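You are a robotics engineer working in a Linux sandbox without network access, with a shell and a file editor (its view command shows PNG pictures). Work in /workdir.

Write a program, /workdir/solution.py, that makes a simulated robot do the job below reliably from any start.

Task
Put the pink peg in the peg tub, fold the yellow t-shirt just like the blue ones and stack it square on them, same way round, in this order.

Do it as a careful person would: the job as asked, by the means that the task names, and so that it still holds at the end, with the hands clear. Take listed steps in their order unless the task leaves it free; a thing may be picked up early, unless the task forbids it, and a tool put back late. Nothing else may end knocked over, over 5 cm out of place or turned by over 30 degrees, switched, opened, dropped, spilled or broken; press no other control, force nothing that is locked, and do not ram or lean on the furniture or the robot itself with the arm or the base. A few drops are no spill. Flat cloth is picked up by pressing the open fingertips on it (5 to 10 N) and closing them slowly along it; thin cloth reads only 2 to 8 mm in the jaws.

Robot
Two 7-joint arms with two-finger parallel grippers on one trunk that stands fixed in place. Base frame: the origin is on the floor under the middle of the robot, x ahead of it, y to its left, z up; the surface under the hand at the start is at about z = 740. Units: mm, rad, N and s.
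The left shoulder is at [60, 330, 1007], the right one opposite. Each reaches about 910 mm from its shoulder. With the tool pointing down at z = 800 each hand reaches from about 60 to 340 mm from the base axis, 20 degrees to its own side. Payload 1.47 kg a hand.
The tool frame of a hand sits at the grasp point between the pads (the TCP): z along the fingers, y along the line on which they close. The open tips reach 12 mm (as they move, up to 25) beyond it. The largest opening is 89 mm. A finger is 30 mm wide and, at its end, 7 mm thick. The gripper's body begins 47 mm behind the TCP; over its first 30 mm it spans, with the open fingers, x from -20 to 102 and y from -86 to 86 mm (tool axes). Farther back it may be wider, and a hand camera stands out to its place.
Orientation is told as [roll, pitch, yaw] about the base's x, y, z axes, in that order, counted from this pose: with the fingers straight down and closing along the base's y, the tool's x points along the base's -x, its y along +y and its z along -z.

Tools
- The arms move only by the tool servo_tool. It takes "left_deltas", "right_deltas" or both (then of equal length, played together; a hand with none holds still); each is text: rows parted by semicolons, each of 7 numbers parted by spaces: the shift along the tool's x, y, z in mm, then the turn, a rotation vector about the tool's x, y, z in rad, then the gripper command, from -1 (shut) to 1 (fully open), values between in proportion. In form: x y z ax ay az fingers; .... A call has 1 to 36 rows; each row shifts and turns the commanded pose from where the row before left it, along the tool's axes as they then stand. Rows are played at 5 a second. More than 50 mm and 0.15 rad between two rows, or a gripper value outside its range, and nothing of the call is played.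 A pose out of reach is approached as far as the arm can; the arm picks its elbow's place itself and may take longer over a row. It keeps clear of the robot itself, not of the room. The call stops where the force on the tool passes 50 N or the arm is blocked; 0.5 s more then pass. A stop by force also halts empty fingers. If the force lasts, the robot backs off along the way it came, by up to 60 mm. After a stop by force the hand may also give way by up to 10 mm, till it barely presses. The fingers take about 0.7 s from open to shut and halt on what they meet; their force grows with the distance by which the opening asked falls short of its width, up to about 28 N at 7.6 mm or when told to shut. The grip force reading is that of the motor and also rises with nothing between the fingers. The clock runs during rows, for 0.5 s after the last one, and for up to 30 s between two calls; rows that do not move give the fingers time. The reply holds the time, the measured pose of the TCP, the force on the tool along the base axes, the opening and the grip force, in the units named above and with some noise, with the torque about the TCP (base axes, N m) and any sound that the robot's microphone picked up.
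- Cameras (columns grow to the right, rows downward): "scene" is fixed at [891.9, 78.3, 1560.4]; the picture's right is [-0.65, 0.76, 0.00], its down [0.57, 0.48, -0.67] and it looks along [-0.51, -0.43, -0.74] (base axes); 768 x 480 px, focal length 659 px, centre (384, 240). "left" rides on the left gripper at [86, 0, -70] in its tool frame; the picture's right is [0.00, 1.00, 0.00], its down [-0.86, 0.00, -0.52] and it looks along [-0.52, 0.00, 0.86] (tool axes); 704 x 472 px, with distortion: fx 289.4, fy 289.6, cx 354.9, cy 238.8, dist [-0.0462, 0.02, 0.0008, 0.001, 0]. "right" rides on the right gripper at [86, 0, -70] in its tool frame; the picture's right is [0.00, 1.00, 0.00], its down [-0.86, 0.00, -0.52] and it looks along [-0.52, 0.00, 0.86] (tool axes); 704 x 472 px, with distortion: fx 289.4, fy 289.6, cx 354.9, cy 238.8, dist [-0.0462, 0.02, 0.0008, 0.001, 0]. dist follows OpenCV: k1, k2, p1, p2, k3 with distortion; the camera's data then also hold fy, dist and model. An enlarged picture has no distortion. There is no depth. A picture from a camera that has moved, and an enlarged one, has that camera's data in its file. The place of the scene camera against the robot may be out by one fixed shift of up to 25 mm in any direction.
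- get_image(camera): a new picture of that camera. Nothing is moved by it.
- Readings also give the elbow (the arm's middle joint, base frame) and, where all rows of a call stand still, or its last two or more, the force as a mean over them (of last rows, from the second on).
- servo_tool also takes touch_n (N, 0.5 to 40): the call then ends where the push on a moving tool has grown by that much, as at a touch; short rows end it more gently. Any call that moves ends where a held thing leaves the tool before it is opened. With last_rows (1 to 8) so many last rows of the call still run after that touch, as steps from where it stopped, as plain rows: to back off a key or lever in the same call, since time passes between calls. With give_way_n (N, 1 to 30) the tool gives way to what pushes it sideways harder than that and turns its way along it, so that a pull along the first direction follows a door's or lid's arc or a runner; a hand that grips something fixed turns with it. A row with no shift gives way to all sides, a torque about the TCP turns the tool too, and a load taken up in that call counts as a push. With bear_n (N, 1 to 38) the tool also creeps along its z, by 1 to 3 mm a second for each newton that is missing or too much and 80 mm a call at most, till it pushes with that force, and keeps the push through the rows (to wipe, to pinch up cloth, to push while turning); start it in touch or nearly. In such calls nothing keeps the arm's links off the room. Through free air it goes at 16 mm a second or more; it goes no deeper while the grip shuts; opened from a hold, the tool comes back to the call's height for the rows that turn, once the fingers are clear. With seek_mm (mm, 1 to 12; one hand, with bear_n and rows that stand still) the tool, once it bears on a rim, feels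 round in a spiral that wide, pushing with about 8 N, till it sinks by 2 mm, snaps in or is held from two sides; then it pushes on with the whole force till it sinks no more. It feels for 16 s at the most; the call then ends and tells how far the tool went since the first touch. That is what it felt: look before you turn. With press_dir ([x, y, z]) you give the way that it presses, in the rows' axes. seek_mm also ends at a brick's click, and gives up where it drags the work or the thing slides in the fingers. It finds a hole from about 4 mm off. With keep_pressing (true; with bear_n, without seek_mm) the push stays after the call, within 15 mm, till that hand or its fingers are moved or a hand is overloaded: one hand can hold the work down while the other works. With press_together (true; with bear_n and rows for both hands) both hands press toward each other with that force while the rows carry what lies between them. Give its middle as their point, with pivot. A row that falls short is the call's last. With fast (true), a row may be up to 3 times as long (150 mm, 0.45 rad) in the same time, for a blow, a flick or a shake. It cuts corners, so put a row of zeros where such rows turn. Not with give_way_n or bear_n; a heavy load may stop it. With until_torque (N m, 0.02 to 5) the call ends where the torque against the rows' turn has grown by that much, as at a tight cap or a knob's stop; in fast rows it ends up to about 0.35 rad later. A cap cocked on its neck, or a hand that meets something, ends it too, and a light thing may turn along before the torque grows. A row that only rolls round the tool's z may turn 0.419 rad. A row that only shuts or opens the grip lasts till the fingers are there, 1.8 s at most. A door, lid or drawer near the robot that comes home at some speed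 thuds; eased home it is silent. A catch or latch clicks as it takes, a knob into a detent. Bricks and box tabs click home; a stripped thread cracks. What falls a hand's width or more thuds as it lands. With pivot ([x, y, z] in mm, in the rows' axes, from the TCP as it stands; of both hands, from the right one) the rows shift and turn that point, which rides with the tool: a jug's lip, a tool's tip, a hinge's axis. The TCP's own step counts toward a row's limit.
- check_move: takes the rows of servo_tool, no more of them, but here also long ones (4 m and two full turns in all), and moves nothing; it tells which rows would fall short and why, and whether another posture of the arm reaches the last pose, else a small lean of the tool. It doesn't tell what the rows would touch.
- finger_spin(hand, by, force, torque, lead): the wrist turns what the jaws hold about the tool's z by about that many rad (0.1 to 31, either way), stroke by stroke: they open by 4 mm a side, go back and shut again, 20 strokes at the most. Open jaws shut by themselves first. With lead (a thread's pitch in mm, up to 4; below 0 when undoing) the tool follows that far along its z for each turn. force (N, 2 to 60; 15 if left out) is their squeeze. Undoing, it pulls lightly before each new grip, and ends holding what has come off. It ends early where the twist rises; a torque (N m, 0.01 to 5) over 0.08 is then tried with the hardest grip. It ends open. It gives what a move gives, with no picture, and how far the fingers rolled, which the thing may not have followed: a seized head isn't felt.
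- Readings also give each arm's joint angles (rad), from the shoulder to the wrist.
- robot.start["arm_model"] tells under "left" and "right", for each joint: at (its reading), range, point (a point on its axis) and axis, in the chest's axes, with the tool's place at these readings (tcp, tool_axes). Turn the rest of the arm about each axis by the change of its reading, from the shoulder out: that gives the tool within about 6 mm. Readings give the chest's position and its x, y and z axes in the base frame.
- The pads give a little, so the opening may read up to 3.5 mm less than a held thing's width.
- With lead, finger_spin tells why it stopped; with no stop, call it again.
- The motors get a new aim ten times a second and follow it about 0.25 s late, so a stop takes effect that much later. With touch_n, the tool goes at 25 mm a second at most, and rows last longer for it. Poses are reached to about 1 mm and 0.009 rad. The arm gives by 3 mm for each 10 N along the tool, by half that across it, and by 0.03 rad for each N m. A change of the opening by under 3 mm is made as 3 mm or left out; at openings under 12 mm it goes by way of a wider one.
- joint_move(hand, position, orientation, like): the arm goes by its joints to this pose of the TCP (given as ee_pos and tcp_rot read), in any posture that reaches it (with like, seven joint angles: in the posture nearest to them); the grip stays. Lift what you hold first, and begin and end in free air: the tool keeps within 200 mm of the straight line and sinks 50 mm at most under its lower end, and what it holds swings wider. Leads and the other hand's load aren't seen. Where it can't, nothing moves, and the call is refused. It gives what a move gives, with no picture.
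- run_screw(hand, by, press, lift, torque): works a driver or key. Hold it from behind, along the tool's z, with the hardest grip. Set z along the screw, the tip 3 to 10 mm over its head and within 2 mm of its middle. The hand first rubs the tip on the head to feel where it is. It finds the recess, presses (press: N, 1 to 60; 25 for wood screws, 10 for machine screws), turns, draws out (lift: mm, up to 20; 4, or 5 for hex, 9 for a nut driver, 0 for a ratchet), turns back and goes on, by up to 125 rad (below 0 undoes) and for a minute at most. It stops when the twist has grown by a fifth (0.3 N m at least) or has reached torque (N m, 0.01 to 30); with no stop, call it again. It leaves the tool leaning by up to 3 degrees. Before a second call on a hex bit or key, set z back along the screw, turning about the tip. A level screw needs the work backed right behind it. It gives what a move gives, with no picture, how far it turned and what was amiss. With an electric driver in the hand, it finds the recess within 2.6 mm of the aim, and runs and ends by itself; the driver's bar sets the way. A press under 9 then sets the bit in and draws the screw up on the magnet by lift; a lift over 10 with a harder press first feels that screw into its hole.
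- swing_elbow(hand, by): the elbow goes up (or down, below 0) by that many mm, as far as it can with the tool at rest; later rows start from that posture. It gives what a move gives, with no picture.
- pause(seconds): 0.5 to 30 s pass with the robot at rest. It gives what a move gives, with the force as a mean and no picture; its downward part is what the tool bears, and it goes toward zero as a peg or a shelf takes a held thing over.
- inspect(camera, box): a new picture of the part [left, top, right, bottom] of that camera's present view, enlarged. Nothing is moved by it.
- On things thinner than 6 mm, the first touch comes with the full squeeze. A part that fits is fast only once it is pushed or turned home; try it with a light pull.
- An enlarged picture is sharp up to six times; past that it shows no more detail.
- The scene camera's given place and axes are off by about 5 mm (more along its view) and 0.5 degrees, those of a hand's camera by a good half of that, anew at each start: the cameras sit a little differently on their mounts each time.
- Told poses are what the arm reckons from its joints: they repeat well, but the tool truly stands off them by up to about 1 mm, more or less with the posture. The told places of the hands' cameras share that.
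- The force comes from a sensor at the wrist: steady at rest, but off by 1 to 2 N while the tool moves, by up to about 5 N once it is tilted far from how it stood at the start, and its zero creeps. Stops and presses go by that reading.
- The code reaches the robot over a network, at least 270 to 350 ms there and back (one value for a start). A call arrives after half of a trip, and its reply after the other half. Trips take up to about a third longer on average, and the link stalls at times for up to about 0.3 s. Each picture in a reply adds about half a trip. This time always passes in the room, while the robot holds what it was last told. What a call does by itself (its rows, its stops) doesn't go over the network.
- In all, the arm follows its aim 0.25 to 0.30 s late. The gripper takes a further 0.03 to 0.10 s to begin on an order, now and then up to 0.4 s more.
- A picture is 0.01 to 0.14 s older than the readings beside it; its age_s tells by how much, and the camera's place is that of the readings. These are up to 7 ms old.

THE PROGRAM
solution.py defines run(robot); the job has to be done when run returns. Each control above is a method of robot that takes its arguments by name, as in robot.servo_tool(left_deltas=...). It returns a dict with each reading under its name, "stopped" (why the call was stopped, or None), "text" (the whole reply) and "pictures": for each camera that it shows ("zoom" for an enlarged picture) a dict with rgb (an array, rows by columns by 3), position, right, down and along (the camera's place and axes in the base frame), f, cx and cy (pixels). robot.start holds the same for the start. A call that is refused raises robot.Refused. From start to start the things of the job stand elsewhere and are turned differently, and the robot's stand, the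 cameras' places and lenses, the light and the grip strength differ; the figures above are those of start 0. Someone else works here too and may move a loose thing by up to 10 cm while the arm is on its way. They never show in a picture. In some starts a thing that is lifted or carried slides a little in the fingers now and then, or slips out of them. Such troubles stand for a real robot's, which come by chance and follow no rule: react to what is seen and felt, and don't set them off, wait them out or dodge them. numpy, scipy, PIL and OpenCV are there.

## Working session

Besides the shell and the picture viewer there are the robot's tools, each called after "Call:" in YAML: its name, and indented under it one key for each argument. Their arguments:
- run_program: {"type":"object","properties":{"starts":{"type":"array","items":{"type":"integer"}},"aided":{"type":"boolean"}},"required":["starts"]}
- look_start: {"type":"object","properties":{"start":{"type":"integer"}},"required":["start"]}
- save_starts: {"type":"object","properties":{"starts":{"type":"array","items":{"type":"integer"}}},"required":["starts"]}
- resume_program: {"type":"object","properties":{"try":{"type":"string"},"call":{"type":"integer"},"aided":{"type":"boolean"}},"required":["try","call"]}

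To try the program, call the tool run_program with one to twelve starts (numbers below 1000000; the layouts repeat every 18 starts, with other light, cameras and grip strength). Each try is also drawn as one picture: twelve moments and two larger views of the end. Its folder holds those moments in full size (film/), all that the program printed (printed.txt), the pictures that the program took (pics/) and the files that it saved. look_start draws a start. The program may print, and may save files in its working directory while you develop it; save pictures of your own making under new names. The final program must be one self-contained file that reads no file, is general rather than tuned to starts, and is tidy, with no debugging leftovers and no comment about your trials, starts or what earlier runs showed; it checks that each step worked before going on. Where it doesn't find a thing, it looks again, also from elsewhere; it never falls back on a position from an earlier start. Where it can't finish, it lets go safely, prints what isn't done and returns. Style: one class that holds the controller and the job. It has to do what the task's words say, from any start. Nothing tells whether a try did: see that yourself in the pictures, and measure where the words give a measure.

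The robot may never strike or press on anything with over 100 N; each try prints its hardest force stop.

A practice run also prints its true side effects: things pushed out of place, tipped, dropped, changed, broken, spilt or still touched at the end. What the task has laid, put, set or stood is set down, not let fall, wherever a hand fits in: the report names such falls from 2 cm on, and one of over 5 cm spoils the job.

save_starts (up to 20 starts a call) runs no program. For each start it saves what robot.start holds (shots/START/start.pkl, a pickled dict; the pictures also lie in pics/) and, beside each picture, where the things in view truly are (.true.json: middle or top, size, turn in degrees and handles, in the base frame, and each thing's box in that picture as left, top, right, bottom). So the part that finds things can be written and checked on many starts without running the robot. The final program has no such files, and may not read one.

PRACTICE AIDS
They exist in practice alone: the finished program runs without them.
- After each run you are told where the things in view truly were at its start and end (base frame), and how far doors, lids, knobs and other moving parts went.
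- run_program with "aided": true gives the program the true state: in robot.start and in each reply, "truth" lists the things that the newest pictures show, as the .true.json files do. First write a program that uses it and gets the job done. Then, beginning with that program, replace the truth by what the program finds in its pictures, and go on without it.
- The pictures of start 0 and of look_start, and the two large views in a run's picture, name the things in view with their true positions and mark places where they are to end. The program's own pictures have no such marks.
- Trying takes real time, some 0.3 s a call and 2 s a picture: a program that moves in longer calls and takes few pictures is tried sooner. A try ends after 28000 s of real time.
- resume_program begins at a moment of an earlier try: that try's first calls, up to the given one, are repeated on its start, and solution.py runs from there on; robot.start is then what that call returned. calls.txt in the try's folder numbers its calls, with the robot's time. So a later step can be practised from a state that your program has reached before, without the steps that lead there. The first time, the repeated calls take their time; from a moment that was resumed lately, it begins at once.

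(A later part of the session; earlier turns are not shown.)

```bash
cd /workdir; ls; wc -l dev/*.py solution.py; cat dev/exp.py
```

```text
dev
pics
runs
shots
solution.py
start0
    14 dev/colstat.py
   898 dev/core.py
   719 dev/core_013.py
   761 dev/core_014.py
    11 dev/ed.py
    30 dev/exp.py
    49 dev/exp_014.py
    24 dev/geo.py
   124 dev/lib.py
    12 dev/mont.py
     9 dev/offline.py
    11 dev/one.py
    11 dev/seq.py
    10 dev/snaps.py
    71 dev/wrap.py
   999 solution.py
  3753 total
STARTS = [36, 37, 39, 41, 42, 43, 44, 46, 47, 51, 52, 40]
class Exp(Dev):
    cycles = 8; forced = 0
    def shows_print(s, view, frame, depths):
        r = super().shows_print(view, frame, depths)
        if s.forced and depths[0] > 100 and not r: s.forced -= 1; s.log('  FORCED SWAP'); return True
        return r
def run(robot):
    s = Exp(robot); k = STARTS.index(s.start)
    s.sweep = k % 2; s.gap = 108 if k % 3 else 999; s.wipe = k // 2 % 2; s.drop = 26 if s.wipe else 45; climb = k // 4 % 2; s.forced = k == 2
    s.log('VARIANT sweep', s.sweep, 'gap', s.gap, 'wipe', s.wipe, 'climb', climb)
    try:
        s.survey()
        pile, size = s.find_pile(); s.log('PILE', pile, size)
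        s.log('PEG', s.put_peg_away())
        try:
            flat = s.spread(); s.log('FLAT', s.n, flat and flat[1])
            s.fold(*flat, size); s.log('FOLDED', s.n)
            s.turn_package(); s.log('TURNED', s.n)
            home = pile = s.find_pile()[0]
            if pile[0][1] < -445:
                s.push_pile(pile, size, -410 - pile[0][1]); pile = s.find_pile()[0]; s.log('PUSHED', pile)
            s.stack(pile, size[0], climb)
            s.measure(pile, size)
            if pile is not home:
                s.push_pile(pile, size, home[0][1] - pile[0][1]); s.measure(home, size)
        except RuntimeError as e:
            s.recover(e)
    except Exception:
        s.log('CRASH', traceback.format_exc())
```

```bash
cd /workdir; sed -n 1,520p dev/core.py
```

```text
"""Puts the peg in its tub, then spreads, folds and stacks the yellow t-shirt."""
import itertools

import cv2
import numpy as np
from scipy.spatial.transform import Rotation

PI = np.pi
LEFT, RIGHT = HANDS = ('left', 'right')
TABLE = 740.0                       # height of the table top
TIP = 24.3                          # from the TCP to the tips of nearly shut fingers
REACH = 634.0                       # longest distance from shoulder to wrist that is asked for
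DOWN = np.diag([-1.0, 1.0, -1.0])   # tool axes at zero roll, pitch and yaw
UP = np.array([0, 0, 1.0, 0, 0, 0])
CELL = 2.0                          # the table map: rows run along x, columns along y
MAP_X, MAP_Y = np.arange(200, 1100, CELL), np.arange(-1000, 1000, CELL)
HUES = {'yellow': (30, 75, 115), 'green': (85, 170, 60), 'blue': (180, 240, 75),
        'pink': (295, 354, 80), 'red': (357, 384, 80)}      # hue from, hue to, least saturation
LEAST_AREA = {'yellow': 6000, 'green': 3500, 'blue': 15000, 'pink': 350, 'red': 40000}
BODY, LENGTH = 312.0, 442.0         # width and length of the spread shirt's body
PILE = 42.0                         # height of the pile
TOW = 135.0                         # height at which the folded shirt is towed


class ShirtJob:
    """A pose is (x, y, z of the fingertips, yaw, lean toward x, lean toward y)."""

    def __init__(self, robot):
        self.robot = robot
        self.now = robot.start
        chest, axes = np.array(self.now['chest position']), np.array(self.now['chest axes'])
        self.shoulder = {h: chest + np.array(self.now['arm_model'][h]['point'][1]) @ axes for h in HANDS}
        self.grip = dict.fromkeys(HANDS, 89.0)
        self.seen = {}              # colour -> table points of that thing, as last seen
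        self.edge = np.inf          # x of the table's near edge

    # ------------------------------------------------------------------ geometry

    @staticmethod
    def unit(v):
        return np.asarray(v, float) / (np.linalg.norm(v) + 1e-9)

    @staticmethod
    def heading(v):
        return np.arctan2(v[1], v[0])

    @staticmethod
    def along(angle):
        return np.array([np.cos(angle), np.sin(angle)])

    @staticmethod
    def wrap(angle):
        return (angle + PI) % (2 * PI) - PI

    @staticmethod
    def axes(pose):
        lean, yaw = Rotation.from_rotvec([[pose[5], -pose[4], 0], [0, 0, pose[3]]]).as_matrix()
        return lean @ yaw @ DOWN

    def tcp(self, pose):
        return pose[:3] - TIP * self.axes(pose)[:, 2]

    def bearing(self, hand, xy):
        return self.heading(np.asarray(xy)[:2] - self.shoulder[hand][:2])

    def reaches(self, hand, pose):
        tool = self.axes(pose)[:, 2]
        wrist = pose[:3] - (247 + TIP) * tool - self.shoulder[hand]
        depth = wrist @ tool
        return np.hypot(depth, np.linalg.norm(wrist - depth * tool) - 76) < REACH

    def leaning(self, hand, xy, z, yaw=PI, base=(0, 0)):
        """The pose that leans away from the shoulder, from a base lean on, as little as the reach asks; or None."""
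        bearing = self.bearing(hand, xy)
        yaw = bearing + PI + np.clip(yaw - bearing - PI, -2.3, 2.3)
        for lean in np.arange(0, 1.51, 0.05):
            pose = np.array([*xy, z, yaw, *(base + lean * self.along(bearing))])
            if self.reaches(hand, pose):
                return pose
        return None

    def within_reach(self, hand, pose):
        if pose is not None and not self.reaches(hand, pose):
            pose = self.leaning(hand, pose[:2], pose[2], pose[3], pose[4:])
        if pose is None:
            raise RuntimeError(f'a pose is out of the {hand} arm\'s reach')
        return pose

    @staticmethod
    def shifted(pose, shift, height=0):
        return pose + np.array([*shift, height, 0, 0, 0])

    def backed(self, pose, distance):
        return pose - np.array([*(distance * self.axes(pose)[:, 2]), 0, 0, 0])

    def pinch_pose(self, hand, xy, closing, freedom=1.5, z=TABLE + 3, least_tilt=0.0):
        """A pose with the fingertips at xy that closes about along the given heading, or None."""
        options = []
        bearing = self.bearing(hand, xy)
        for turn in np.arange(-freedom, freedom + 0.01, 0.1):
            yaw = bearing + PI / 2 + (closing + turn - bearing - PI) % PI
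            outward, across = -self.along(yaw), self.along(yaw + PI / 2)
            for roll in (0, 0.15 * np.sign(across @ self.along(bearing))):
                for tilt in np.arange(max(least_tilt, 0), 0.71, 0.05):
                    pose = np.array([*(xy + min(10, 80 * tilt) * outward), z + 10 * np.sin(tilt), yaw,
                                     *(tilt * outward + roll * across)])
                    if self.reaches(hand, pose + 30 * UP):
                        options.append((0.5 * turn ** 2 + tilt ** 2 + 0.3 * tilt + abs(roll), len(options), pose))
                        break
        return min(options)[2] if options else None

    # ------------------------------------------------------------------ moving

    def call(self, tool, **arguments):
        try:
            reply = getattr(self.robot, tool)(**arguments)
        except self.robot.Refused as refusal:
            raise RuntimeError(f'{tool} was refused: {refusal}') from None
        if 'left_ee_pos' in reply:
            self.now = reply
        return reply

    def pose(self, hand):
        axes = Rotation.from_euler('xyz', self.now[hand + '_tcp_rot']).as_matrix() @ DOWN
        tips = np.array(self.now[hand + '_ee_pos']) + TIP * axes[:, 2]
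        lean = self.unit(axes[:2, 2]) * np.arccos(np.clip(-axes[2, 2], -1, 1))
        yaw = self.heading(-(Rotation.from_rotvec([-lean[1], lean[0], 0]).as_matrix() @ axes)[:2, 0])
        wrist = self.now[hand + '_joint angles'][6] * (1 if hand == LEFT else -1)
        near = self.bearing(hand, tips) + PI + wrist
        return np.array([*tips, near + self.wrap(yaw - near), *lean])

    def row(self, start, end, width):
        axes = self.axes(start)
        shift = axes.T @ (self.tcp(end) - self.tcp(start))
        turn = Rotation.from_matrix(axes.T @ self.axes(end)).as_rotvec()
        return ' '.join(f'{v:.4f}' for v in (*shift, *turn, np.clip(2 * width / 89 - 1, -1, 1)))

    def move(self, *steps, hands=None, **options):
        """Plays steps: dicts with a pose for each hand that moves, and 'grip' (mm), 'pace' (mm a row), 'rows'."""
        hands = hands or [h for h in HANDS if any(h in step for step in steps)]
        at = {h: self.pose(h) for h in hands}
        rows = {h: [] for h in hands}
        for step in steps:
            change = {h: self.within_reach(h, step[h]) - at[h] if h in step else np.zeros(6) for h in hands}
            count = step.get('rows', 1)
            for d in change.values():
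                lean = np.linalg.norm(d[4:])
                count = max(count, (np.linalg.norm(d[:3]) + TIP * lean) / step.get('pace', 48),
                            np.hypot(abs(d[3]) + 0.6 * lean, lean) / (0.4 if step.get('pace', 0) > 50 else 0.14))
            count = int(np.ceil(count))
            for h, d in change.items():
                self.grip[h] = step.get('grip', self.grip[h])
                rows[h] += [self.row(at[h] + d * i / count, at[h] + d * (i + 1) / count, self.grip[h])
                            for i in range(count)]
                at[h] = at[h] + d
        feeling = 'touch_n' in options or 'bear_n' in options
        for first in range(0, len(rows[hands[0]]), 36):
            reply = self.call('servo_tool', **options,
                              **{h + '_deltas': '; '.join(rows[h][first:first + 36]) for h in hands})
            if reply['stopped']:
                break
        if not feeling and (reply['stopped'] or any(np.linalg.norm(self.pose(h)[:3] - at[h][:3]) > 15 for h in hands)):
            raise RuntimeError(f'a move fell short ({reply["stopped"] or "no way there"})')
        return reply

    def swing(self, hand, pose):
        """Goes through free air by the joints, into the posture with the elbow up."""
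        pose = self.within_reach(hand, pose)
        bearing, side = self.bearing(hand, pose), -1 if hand == LEFT else 1
        turn = Rotation.from_matrix(self.axes(pose) @ DOWN).as_euler('xyz')
        self.call('joint_move', hand=hand, position=self.tcp(pose).tolist(), orientation=turn.tolist(),
                  like=[side * bearing, 0.2, 0, 1.6, 0, 1.3, -side * (pose[3] - bearing - PI)])
        if np.linalg.norm(self.pose(hand)[:3] - pose[:3]) > 15:
            raise RuntimeError(f'the {hand} arm did not arrive')

    def park(self, hand):
        pose = self.leaning(hand, (self.shoulder[hand][:2] + (450, 0)) * (1, 1.4), TABLE + 250)
        if np.linalg.norm(self.pose(hand)[:3] - pose[:3]) > 15:
            self.swing(hand, pose)

    # ------------------------------------------------------------------ seeing

    @staticmethod
    def project(picture, points):
        ray = points - np.array(picture['position'])
        depth = np.maximum(ray @ np.array(picture['along']), 1)
        x, y = ray @ np.array(picture['right']) / depth, ray @ np.array(picture['down']) / depth
        k1, k2, p1, p2, k3 = picture['dist']
        r2 = np.minimum(x * x + y * y, 3)
        gain = 1 + r2 * (k1 + r2 * (k2 + r2 * k3))
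        return (picture['cx'] + picture['f'] * (x * gain + 2 * p1 * x * y + p2 * (r2 + 2 * x * x)),
                picture['cy'] + picture['fy'] * (y * gain + 2 * p2 * x * y + p1 * (r2 + 2 * y * y)))

    def top_view(self, picture, z):
        """The picture laid on the map at that height, and the cells that it shows clear of the fingers."""
        grid = np.stack([*np.meshgrid(MAP_X, MAP_Y, indexing='ij'), np.full((len(MAP_X), len(MAP_Y)), z)], -1)
        u, v = (c.astype(np.float32) for c in self.project(picture, grid))
        shown = (u > 1) & (u < picture['rgb'].shape[1] - 2) & (v > 1) & (v < picture['cy'] + 40)
        return cv2.remap(np.ascontiguousarray(picture['rgb']), u, v, cv2.INTER_LINEAR) * shown[..., None], shown

    @staticmethod
    def disc(radius):
        return cv2.getStructuringElement(cv2.MORPH_ELLIPSE, (2 * radius + 1,) * 2)

    def patch(self, view, colour):
        """The largest patch of that colour in a top view, with its holes filled, or None."""
        hsv = cv2.cvtColor(view, cv2.COLOR_RGB2HSV_FULL)
        low, high, saturation = HUES[colour]
        mask = ((hsv[..., 0] * (360 / 256) - low) % 360 < high - low) & (hsv[..., 1] > saturation) & (hsv[..., 2] > 35)
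        mask = cv2.morphologyEx(mask.astype(np.uint8), cv2.MORPH_CLOSE, self.disc(1))
        mask = cv2.morphologyEx(mask, cv2.MORPH_OPEN, self.disc(1))
        outlines = cv2.findContours(mask, cv2.RETR_EXTERNAL, cv2.CHAIN_APPROX_NONE)[0]
        outline = max(outlines, key=cv2.contourArea, default=None)
        if outline is None or cv2.contourArea(outline) * CELL ** 2 < LEAST_AREA[colour]:
            return None
        return cv2.drawContours(np.zeros_like(mask), [outline], 0, 1, -1)

    @staticmethod
    def points(mask):
        return np.argwhere(mask) * CELL + (MAP_X[0], MAP_Y[0])

    @staticmethod
    def outline(mask):
        outline = cv2.findContours(mask, cv2.RETR_EXTERNAL, cv2.CHAIN_APPROX_NONE)[0][0]
        return outline[:, 0, ::-1] * CELL + (MAP_X[0], MAP_Y[0])

    def cut_off(self, mask, shown):
        return (cv2.dilate(mask, self.disc(2)) > 0) & ~shown

    def remember(self, view, shown):
        for colour in HUES:
            mask = self.patch(view, colour)
            if mask is None:
                continue
            if colour == 'red':
                near = np.percentile(self.points(mask)[:, 0], 0.3)
                beyond = shown[MAP_X < near - 12][-1:, mask.any(0)]
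                self.edge = near if beyond.any() else min(self.edge, near)
            elif colour not in self.seen or not self.cut_off(mask, shown).any():
                if colour != 'blue' or mask.sum() * CELL ** 2 > 33000:
                    self.seen[colour] = self.points(mask)

    def clearance(self, xy, colours=('blue', 'green')):
        return min(np.linalg.norm(self.seen[colour][::3] - xy, axis=1).min() for colour in colours)

    def floor(self, xy):
        return TABLE + PILE * (self.clearance(xy, ['blue']) < 4)

    def view_pose(self, hand, xy):
        """A high pose from which the hand's camera has xy in the middle of what it sees."""
        for z in (465, 420, 360, 300):
            for lean in np.arange(0.3, 0.75, 0.1):
                pose = np.array([0, xy[1], TABLE + z, PI, lean, 0])
                camera = self.axes(pose) @ (86, 0, -70 - TIP)
                pose[0] = max(xy[0] - camera[0] - (z + camera[2]) * np.tan(lean - 0.3), 330)
                if self.reaches(hand, pose):
                    return pose
        return None

    def look_from_above(self, xy, z):
        hand = LEFT if xy[1] > -60 else RIGHT
        self.park(RIGHT if hand == LEFT else LEFT)
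        pose = self.view_pose(hand, np.minimum(xy, (720, 600)))
        if pose is None:
            raise RuntimeError('no view is within reach')
        self.swing(hand, pose)
        if self.grip[hand] < 89:
            self.move({'grip': 89, 'rows': 2}, hands=[hand])
        return self.top_view(self.call('get_image', camera=hand)['pictures'][hand], z)

    def find(self, colour, z=TABLE + 4, near=None):
        """Looks for a thing, first where it is expected, then all over the table; gives its patch and the view."""
        if near is None and colour in self.seen:
            near = self.seen[colour].mean(0)
        sweep = [(x, y) for x in (560, 720) for y in (0, 450, -450)]
        for xy in ([] if near is None else [near]) + sweep:
            view, shown = self.look_from_above(xy, z)
            mask = self.patch(view, colour)
            if mask is not None:
                break
        else:
            raise RuntimeError(f'the {colour} thing is nowhere to be seen')
        for _ in range(2):
            cut = self.cut_off(mask, shown)
            if cut.any():
                more, more_shown = self.look_from_above((self.points(cut).mean(0) + self.points(mask).mean(0)) / 2, z)
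                view, shown = np.where(shown[..., None], view, more), shown | more_shown
                mask = self.patch(view, colour)
        self.remember(view, shown)
        self.seen[colour] = self.points(mask)
        return mask, view

    def box(self, points):
        """Middle, heading of the long side, length and width of the least rectangle round the points."""
        middle, size, angle = cv2.minAreaRect(points.astype(np.float32))
        return np.array(middle), np.radians(angle + 90 * (size[1] > size[0])), max(size), min(size)

    def glance(self, hand, colour, z):
        """Where that thing is in the hand's present view, or None."""
        view, _ = self.top_view(self.call('get_image', camera=hand)['pictures'][hand], z)
        mask = self.patch(view, colour)
        if mask is None:
            return None
        self.seen[colour] = self.points(mask)
        return self.box(self.seen[colour])

    # ------------------------------------------------------------------ the peg

    def peg_in_tub(self):
        tub = self.box(self.points(self.find('green', TABLE + 20)[0]))
        peg = self.box(self.points(self.find('pink', TABLE + 12)[0]))
        return np.linalg.norm(peg[0] - tub[0]) < tub[3] / 2

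    def peg_pose(self, hand, box, freedom, least_tilt=0.0):
        return self.pinch_pose(hand, box[0], box[1] + PI / 2, freedom, self.floor(box[0]) + 3, least_tilt)

    @staticmethod
    def tilt(pose):
        return np.linalg.norm(pose[4:])

    def plan_peg(self, peg):
        """The hand and the pose to take the peg with, tilted much as it will have to be at the tub."""
        options = []
        for hand in HANDS:
            goal = self.peg_pose(hand, self.box(self.seen['green']), 0.5)
            pose = self.peg_pose(hand, peg, 0.6, 0 if goal is None else self.tilt(goal) - 0.2)
            if pose is not None:
                distance = np.linalg.norm(peg[0] - self.shoulder[hand][:2])
                options.append((self.tilt(pose) + (goal is None) + distance / 5000, hand, pose))
        if not options:
            raise RuntimeError('the peg is out of reach')
        return min(options)[1:]

    def reach_for_peg(self):
        """Brings a hand over the peg, following it if it has been moved; gives the hand, its goal and the peg."""
        peg = self.box(self.seen['pink'])
        for _ in range(5):
            hand, pose = self.plan_peg(peg)
            self.park(RIGHT if hand == LEFT else LEFT)
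            if np.linalg.norm((self.pose(hand) - self.backed(pose, 110)) * (1, 1, 1, 100, 0, 0)) > 60:
                self.swing(hand, self.backed(pose, 190))
            self.move({hand: self.backed(pose, 110), 'grip': 60})
            before, peg = peg, self.glance(hand, 'pink', self.floor(peg[0]) + 12)
            if peg is None:
                break
            if np.linalg.norm(peg[0] - before[0]) < 4 and abs(np.sin(peg[1] - before[1])) < 0.1:
                return hand, pose, peg
        raise RuntimeError('the peg is no longer where it was')

    def draw_peg_clear(self, hand, pose, peg):
        """Slides the peg away from tub and pile under the shut fingertips."""
        way = max((self.along(a) for a in np.arange(0, 2 * PI, PI / 8)),
                  key=lambda d: self.clearance(peg[0] + 25 * d) + self.clearance(peg[0] + 55 * d))
        self.move({hand: pose + 55 * UP, 'grip': 0, 'rows': 4})
        self.move({hand: pose, 'pace': 4}, touch_n=3)
        if self.pose(hand)[2] < pose[2] + 22:
            self.move({hand: self.shifted(self.pose(hand), 55 * way), 'pace': 8}, bear_n=3)
        self.move({hand: self.backed(self.pose(hand) + 30 * UP, 120)})

    def take_peg(self):
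        hand, pose, peg = self.reach_for_peg()
        width = 42 + 30 * abs(np.sin(pose[3] - peg[1]))
        room = min(self.clearance(peg[0] + side * (width / 2 + 4) * self.along(pose[3] + PI / 2)) for side in (1, -1))
        if room < 13 and self.floor(peg[0]) == TABLE:
            self.draw_peg_clear(hand, pose, peg)
            raise RuntimeError('the peg lay too near the tub or the pile')
        self.move({hand: pose + (30 if room > 30 else 50) * UP, 'grip': width, 'rows': 3})
        self.move({hand: pose, 'pace': 5}, touch_n=4)
        if self.pose(hand)[2] > pose[2] + 20:
            raise RuntimeError('the fingers met something beside the peg')
        self.move({'grip': 0}, hands=[hand])
        self.move({hand: pose + 25 * UP, 'pace': 15}, {hand: self.backed(pose + 25 * UP, 140)})
        if not 7 < self.now[hand + '_grip_width'] < 30:
            raise RuntimeError('the peg is not in the hand')
        return hand, self.tilt(pose)

    def bare_spot(self):
        """A bare place on the table that both hands reach."""
        things = [colour for colour in ('yellow', 'green', 'blue') if colour in self.seen]
        spots = [np.array([x, y]) for x in np.arange(self.edge + 70, 660, 30) for y in range(-180, 210, 30)]
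        return max(spots, key=lambda s: min(self.clearance(s, things), 60) - abs(s[1]) / 10), 0

    def move_peg(self):
        """Carries the peg to the tub or, where that hand can't get there, to a place for the other hand."""
        hand, tilt = self.take_peg()
        tub = self.box(self.seen['green'])
        for _ in range(4):
            pose = None if tub is None else self.peg_pose(hand, tub, 0.5, tilt - 0.2)
            if pose is None:
                pose = self.peg_pose(hand, self.bare_spot(), 1.5, tilt - 0.2)
                self.move({hand: self.backed(pose, 170), 'pace': 35})
                break
            self.move({hand: self.backed(pose, 170), 'pace': 35})
            before, tub = tub, self.glance(hand, 'green', TABLE + 25)
            if tub is not None and np.linalg.norm(tub[0] - before[0]) < 8:
                break
        self.move({hand: pose + 55 * UP, 'pace': 30})
        self.move({hand: pose, 'pace': 4}, touch_n=3)
        self.move({'grip': 36, 'rows': 2}, {hand: pose + 55 * UP, 'pace': 25},
                  {hand: self.backed(pose + 30 * UP, 140)})

    def put_peg_away(self):
        for _ in range(9):
            try:
                if self.peg_in_tub():
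                    return True
                self.move_peg()
            except RuntimeError as trouble:
                self.recover(trouble)
        return False

    # ------------------------------------------------------------------ handling cloth

    def pinch(self, poses, width=36):
        """Presses the open fingertips on the cloth at these poses and closes them."""
        hands = [h for h in HANDS if h in poses]
        poses = {h: self.within_reach(h, poses[h]) for h in hands}
        height = 30 if all(self.clearance(poses[h][:2]) > 28 for h in hands) else 60
        for hand in HANDS:
            self.park(hand)
        self.move({**{h: self.backed(poses[h] + 30 * UP, 140) for h in hands}, 'grip': width},
                  {**{h: poses[h] + height * UP for h in hands}, 'pace': 40})
        self.move({**{h: poses[h] - 4 * UP for h in hands}, 'pace': 5}, touch_n=4)
        gap = max(self.pose(h)[2] - poses[h][2] for h in hands) if len(hands) > 1 else 0
        self.move({'rows': 2 + int(max(gap, 0) / 3)}, {'grip': 0}, hands=hands, bear_n=7)
        self.check_hold(hands)
        return {h: self.pose(h) for h in hands}

    def check_hold(self, hands):
        if any(self.now[h + '_grip_width'] < 0.8 for h in hands):
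            raise RuntimeError('the cloth is not in the hand')

    def let_go(self, hands, width=36):
        at = {h: self.pose(h) for h in hands}
        self.move({'grip': width}, {**{h: at[h] + 30 * UP for h in hands}, 'pace': 30},
                  {h: self.backed(at[h] + 40 * UP, 130) for h in hands})

    def set_down(self, hands):
        """Lowers what these hands hold onto a free part of the table."""
        at = {h: self.pose(h) for h in hands}
        x, y, z = np.min([at[h][:3] for h in hands], 0)
        shift = (max(self.edge + 10 + (z - TABLE) / 3 - x, 0), max(self.free_from() - 10 - y, 0))
        if max(shift) > 5 or z > TABLE + 100:
            high = max(TABLE + 100 - z, 0)
            self.move({h: at[h] + high * UP for h in hands}, {h: self.shifted(at[h], shift, high) for h in hands},
                      {h: self.shifted(at[h], shift, TABLE + 100 - z) for h in hands})
        self.move({**{h: self.shifted(at[h], shift, TABLE + 5 - z) for h in hands}, 'pace': 5}, touch_n=3)

    def recover(self, trouble):
        """Lifts the empty hands, then sets down whatever is held and lets go of it."""
        print('retrying:', trouble)
        holding = [h for h in HANDS if self.grip[h] == 0 and self.now[h + '_grip_width'] > 0.8]
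        empty = [h for h in HANDS if h not in holding and (self.grip[h] == 0 or self.pose(h)[2] < TABLE + 130)]
        for action, hands in [(self.let_go, empty), (self.set_down, holding), (self.let_go, holding)]:
            try:
                if hands:
                    action(hands)
            except RuntimeError as further:
                print('while letting go:', further)

    def free_from(self, sleeve=0):
        """The least y for a hand beside the pile and the tub; a sleeve may stand out far from the table's edge."""
        things = np.vstack([self.seen['blue'], self.seen['green']])
        return (things[:, 1] + np.where(things[:, 0] > self.edge + 280, sleeve, 0)).max() + 40

    def pair(self, middle, heading, span, z, turns):
        """Poses of two hands; heading points from the right one to the left, turns are their yaws against it."""
        return {h: self.leaning(h, middle + side * span / 2 * self.along(heading), z, heading + turns[h])
                for h, side in ((LEFT, 1), (RIGHT, -1))}

    def pair_poses(self, left, right, turn=0.0):
        """Pinch poses for two points; they close along the line between them, turned outward by turn. Or None."""
        heading = self.heading(left - right)
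        poses = {h: self.pinch_pose(h, xy, heading + side * turn, 1.5 if turn == 0 else 0.8)
                 for h, xy, side in ((LEFT, left, 1), (RIGHT, right, -1))}
        return poses if left[1] > right[1] - 110 and all(p is not None for p in poses.values()) else None

    def hang(self, poses):
        """Lifts the cloth by two points and draws it taut between them; gives the span and the hands' turns."""
        at = self.pinch(poses)
        between = at[LEFT][:2] - at[RIGHT][:2]
        span, heading = np.linalg.norm(between), PI / 2 + self.wrap(self.heading(between) - PI / 2)
        start = (at[LEFT][:2] + at[RIGHT][:2]) / 2
        turns = {h: at[h][3] - heading for h in HANDS}
        self.move({**{h: at[h] + 60 * UP for h in HANDS}, 'pace': 30})
        self.check_hold(HANDS)
        end = np.array([self.edge + 130, max(0, self.free_from() + span / 2)])
        self.move(*[self.pair(start + (end - start) * t, heading + (PI / 2 - heading) * t, span - 10,
                              TABLE + 60 + 400 * t, turns) for t in (0.25, 0.5, 0.75, 1)])
        self.check_hold(HANDS)
        end[1] = max(0, self.free_from() + 280)
        self.move({**self.pair(end, PI / 2, 560, TABLE + 460, turns), 'pace': 5}, touch_n=2.2)
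        return self.pose(LEFT)[1] - self.pose(RIGHT)[1] - 6, turns

    def lay(self, span, turns):
        """Lays the hanging cloth down by drawing it toward the robot; gives where the held points end."""
        end = np.array([self.edge + 15, max(0, self.free_from() + span / 2)])
        end[0] -= np.clip((440 - self.farthest(end, span, turns, 460)) / 2, 0, 50)
        path = [(self.farthest(end, span, turns, 460), 452), (45, 45), (0, 9)]
        self.move(*[{**self.pair(end + (d, 0), PI / 2, span, TABLE + z, turns), 'pace': 48 if z > 450 else 35}
                    for d, z in path])
        return self.end_lay()

    def lay_hem(self, span, turns):
        """Sweeps the shirt over the table to open its sleeves and lays it down; with short reach, by a fling."""
        end = np.array([self.edge + 60, max(30, self.free_from(45) + span / 2 + 5)])
        far = self.farthest(end, span, turns, 560)

        def step(d, z, pace=35):
            return {**self.pair(end + (d, 0), PI / 2, span, TABLE + z, turns), 'pace': pace}

        sweep = [step(far, 452, 48), step(far - 30, 395), step(far / 2, 220)]
        if self.sweep:
            self.move(*sweep, step(-40, 200), step(40, 452, 48))
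        if far < 430:
            top = step(min(far - 40, 330), 480)
            back, down = ({h: self.shifted(top[h], (d, 0), z) for h in HANDS} for d, z in ((-330, -15), (-60, -230)))
            self.move(back, {'rows': 4})
            self.move({**top, 'pace': 120}, {**down, 'pace': 130}, fast=True)
        else:
```

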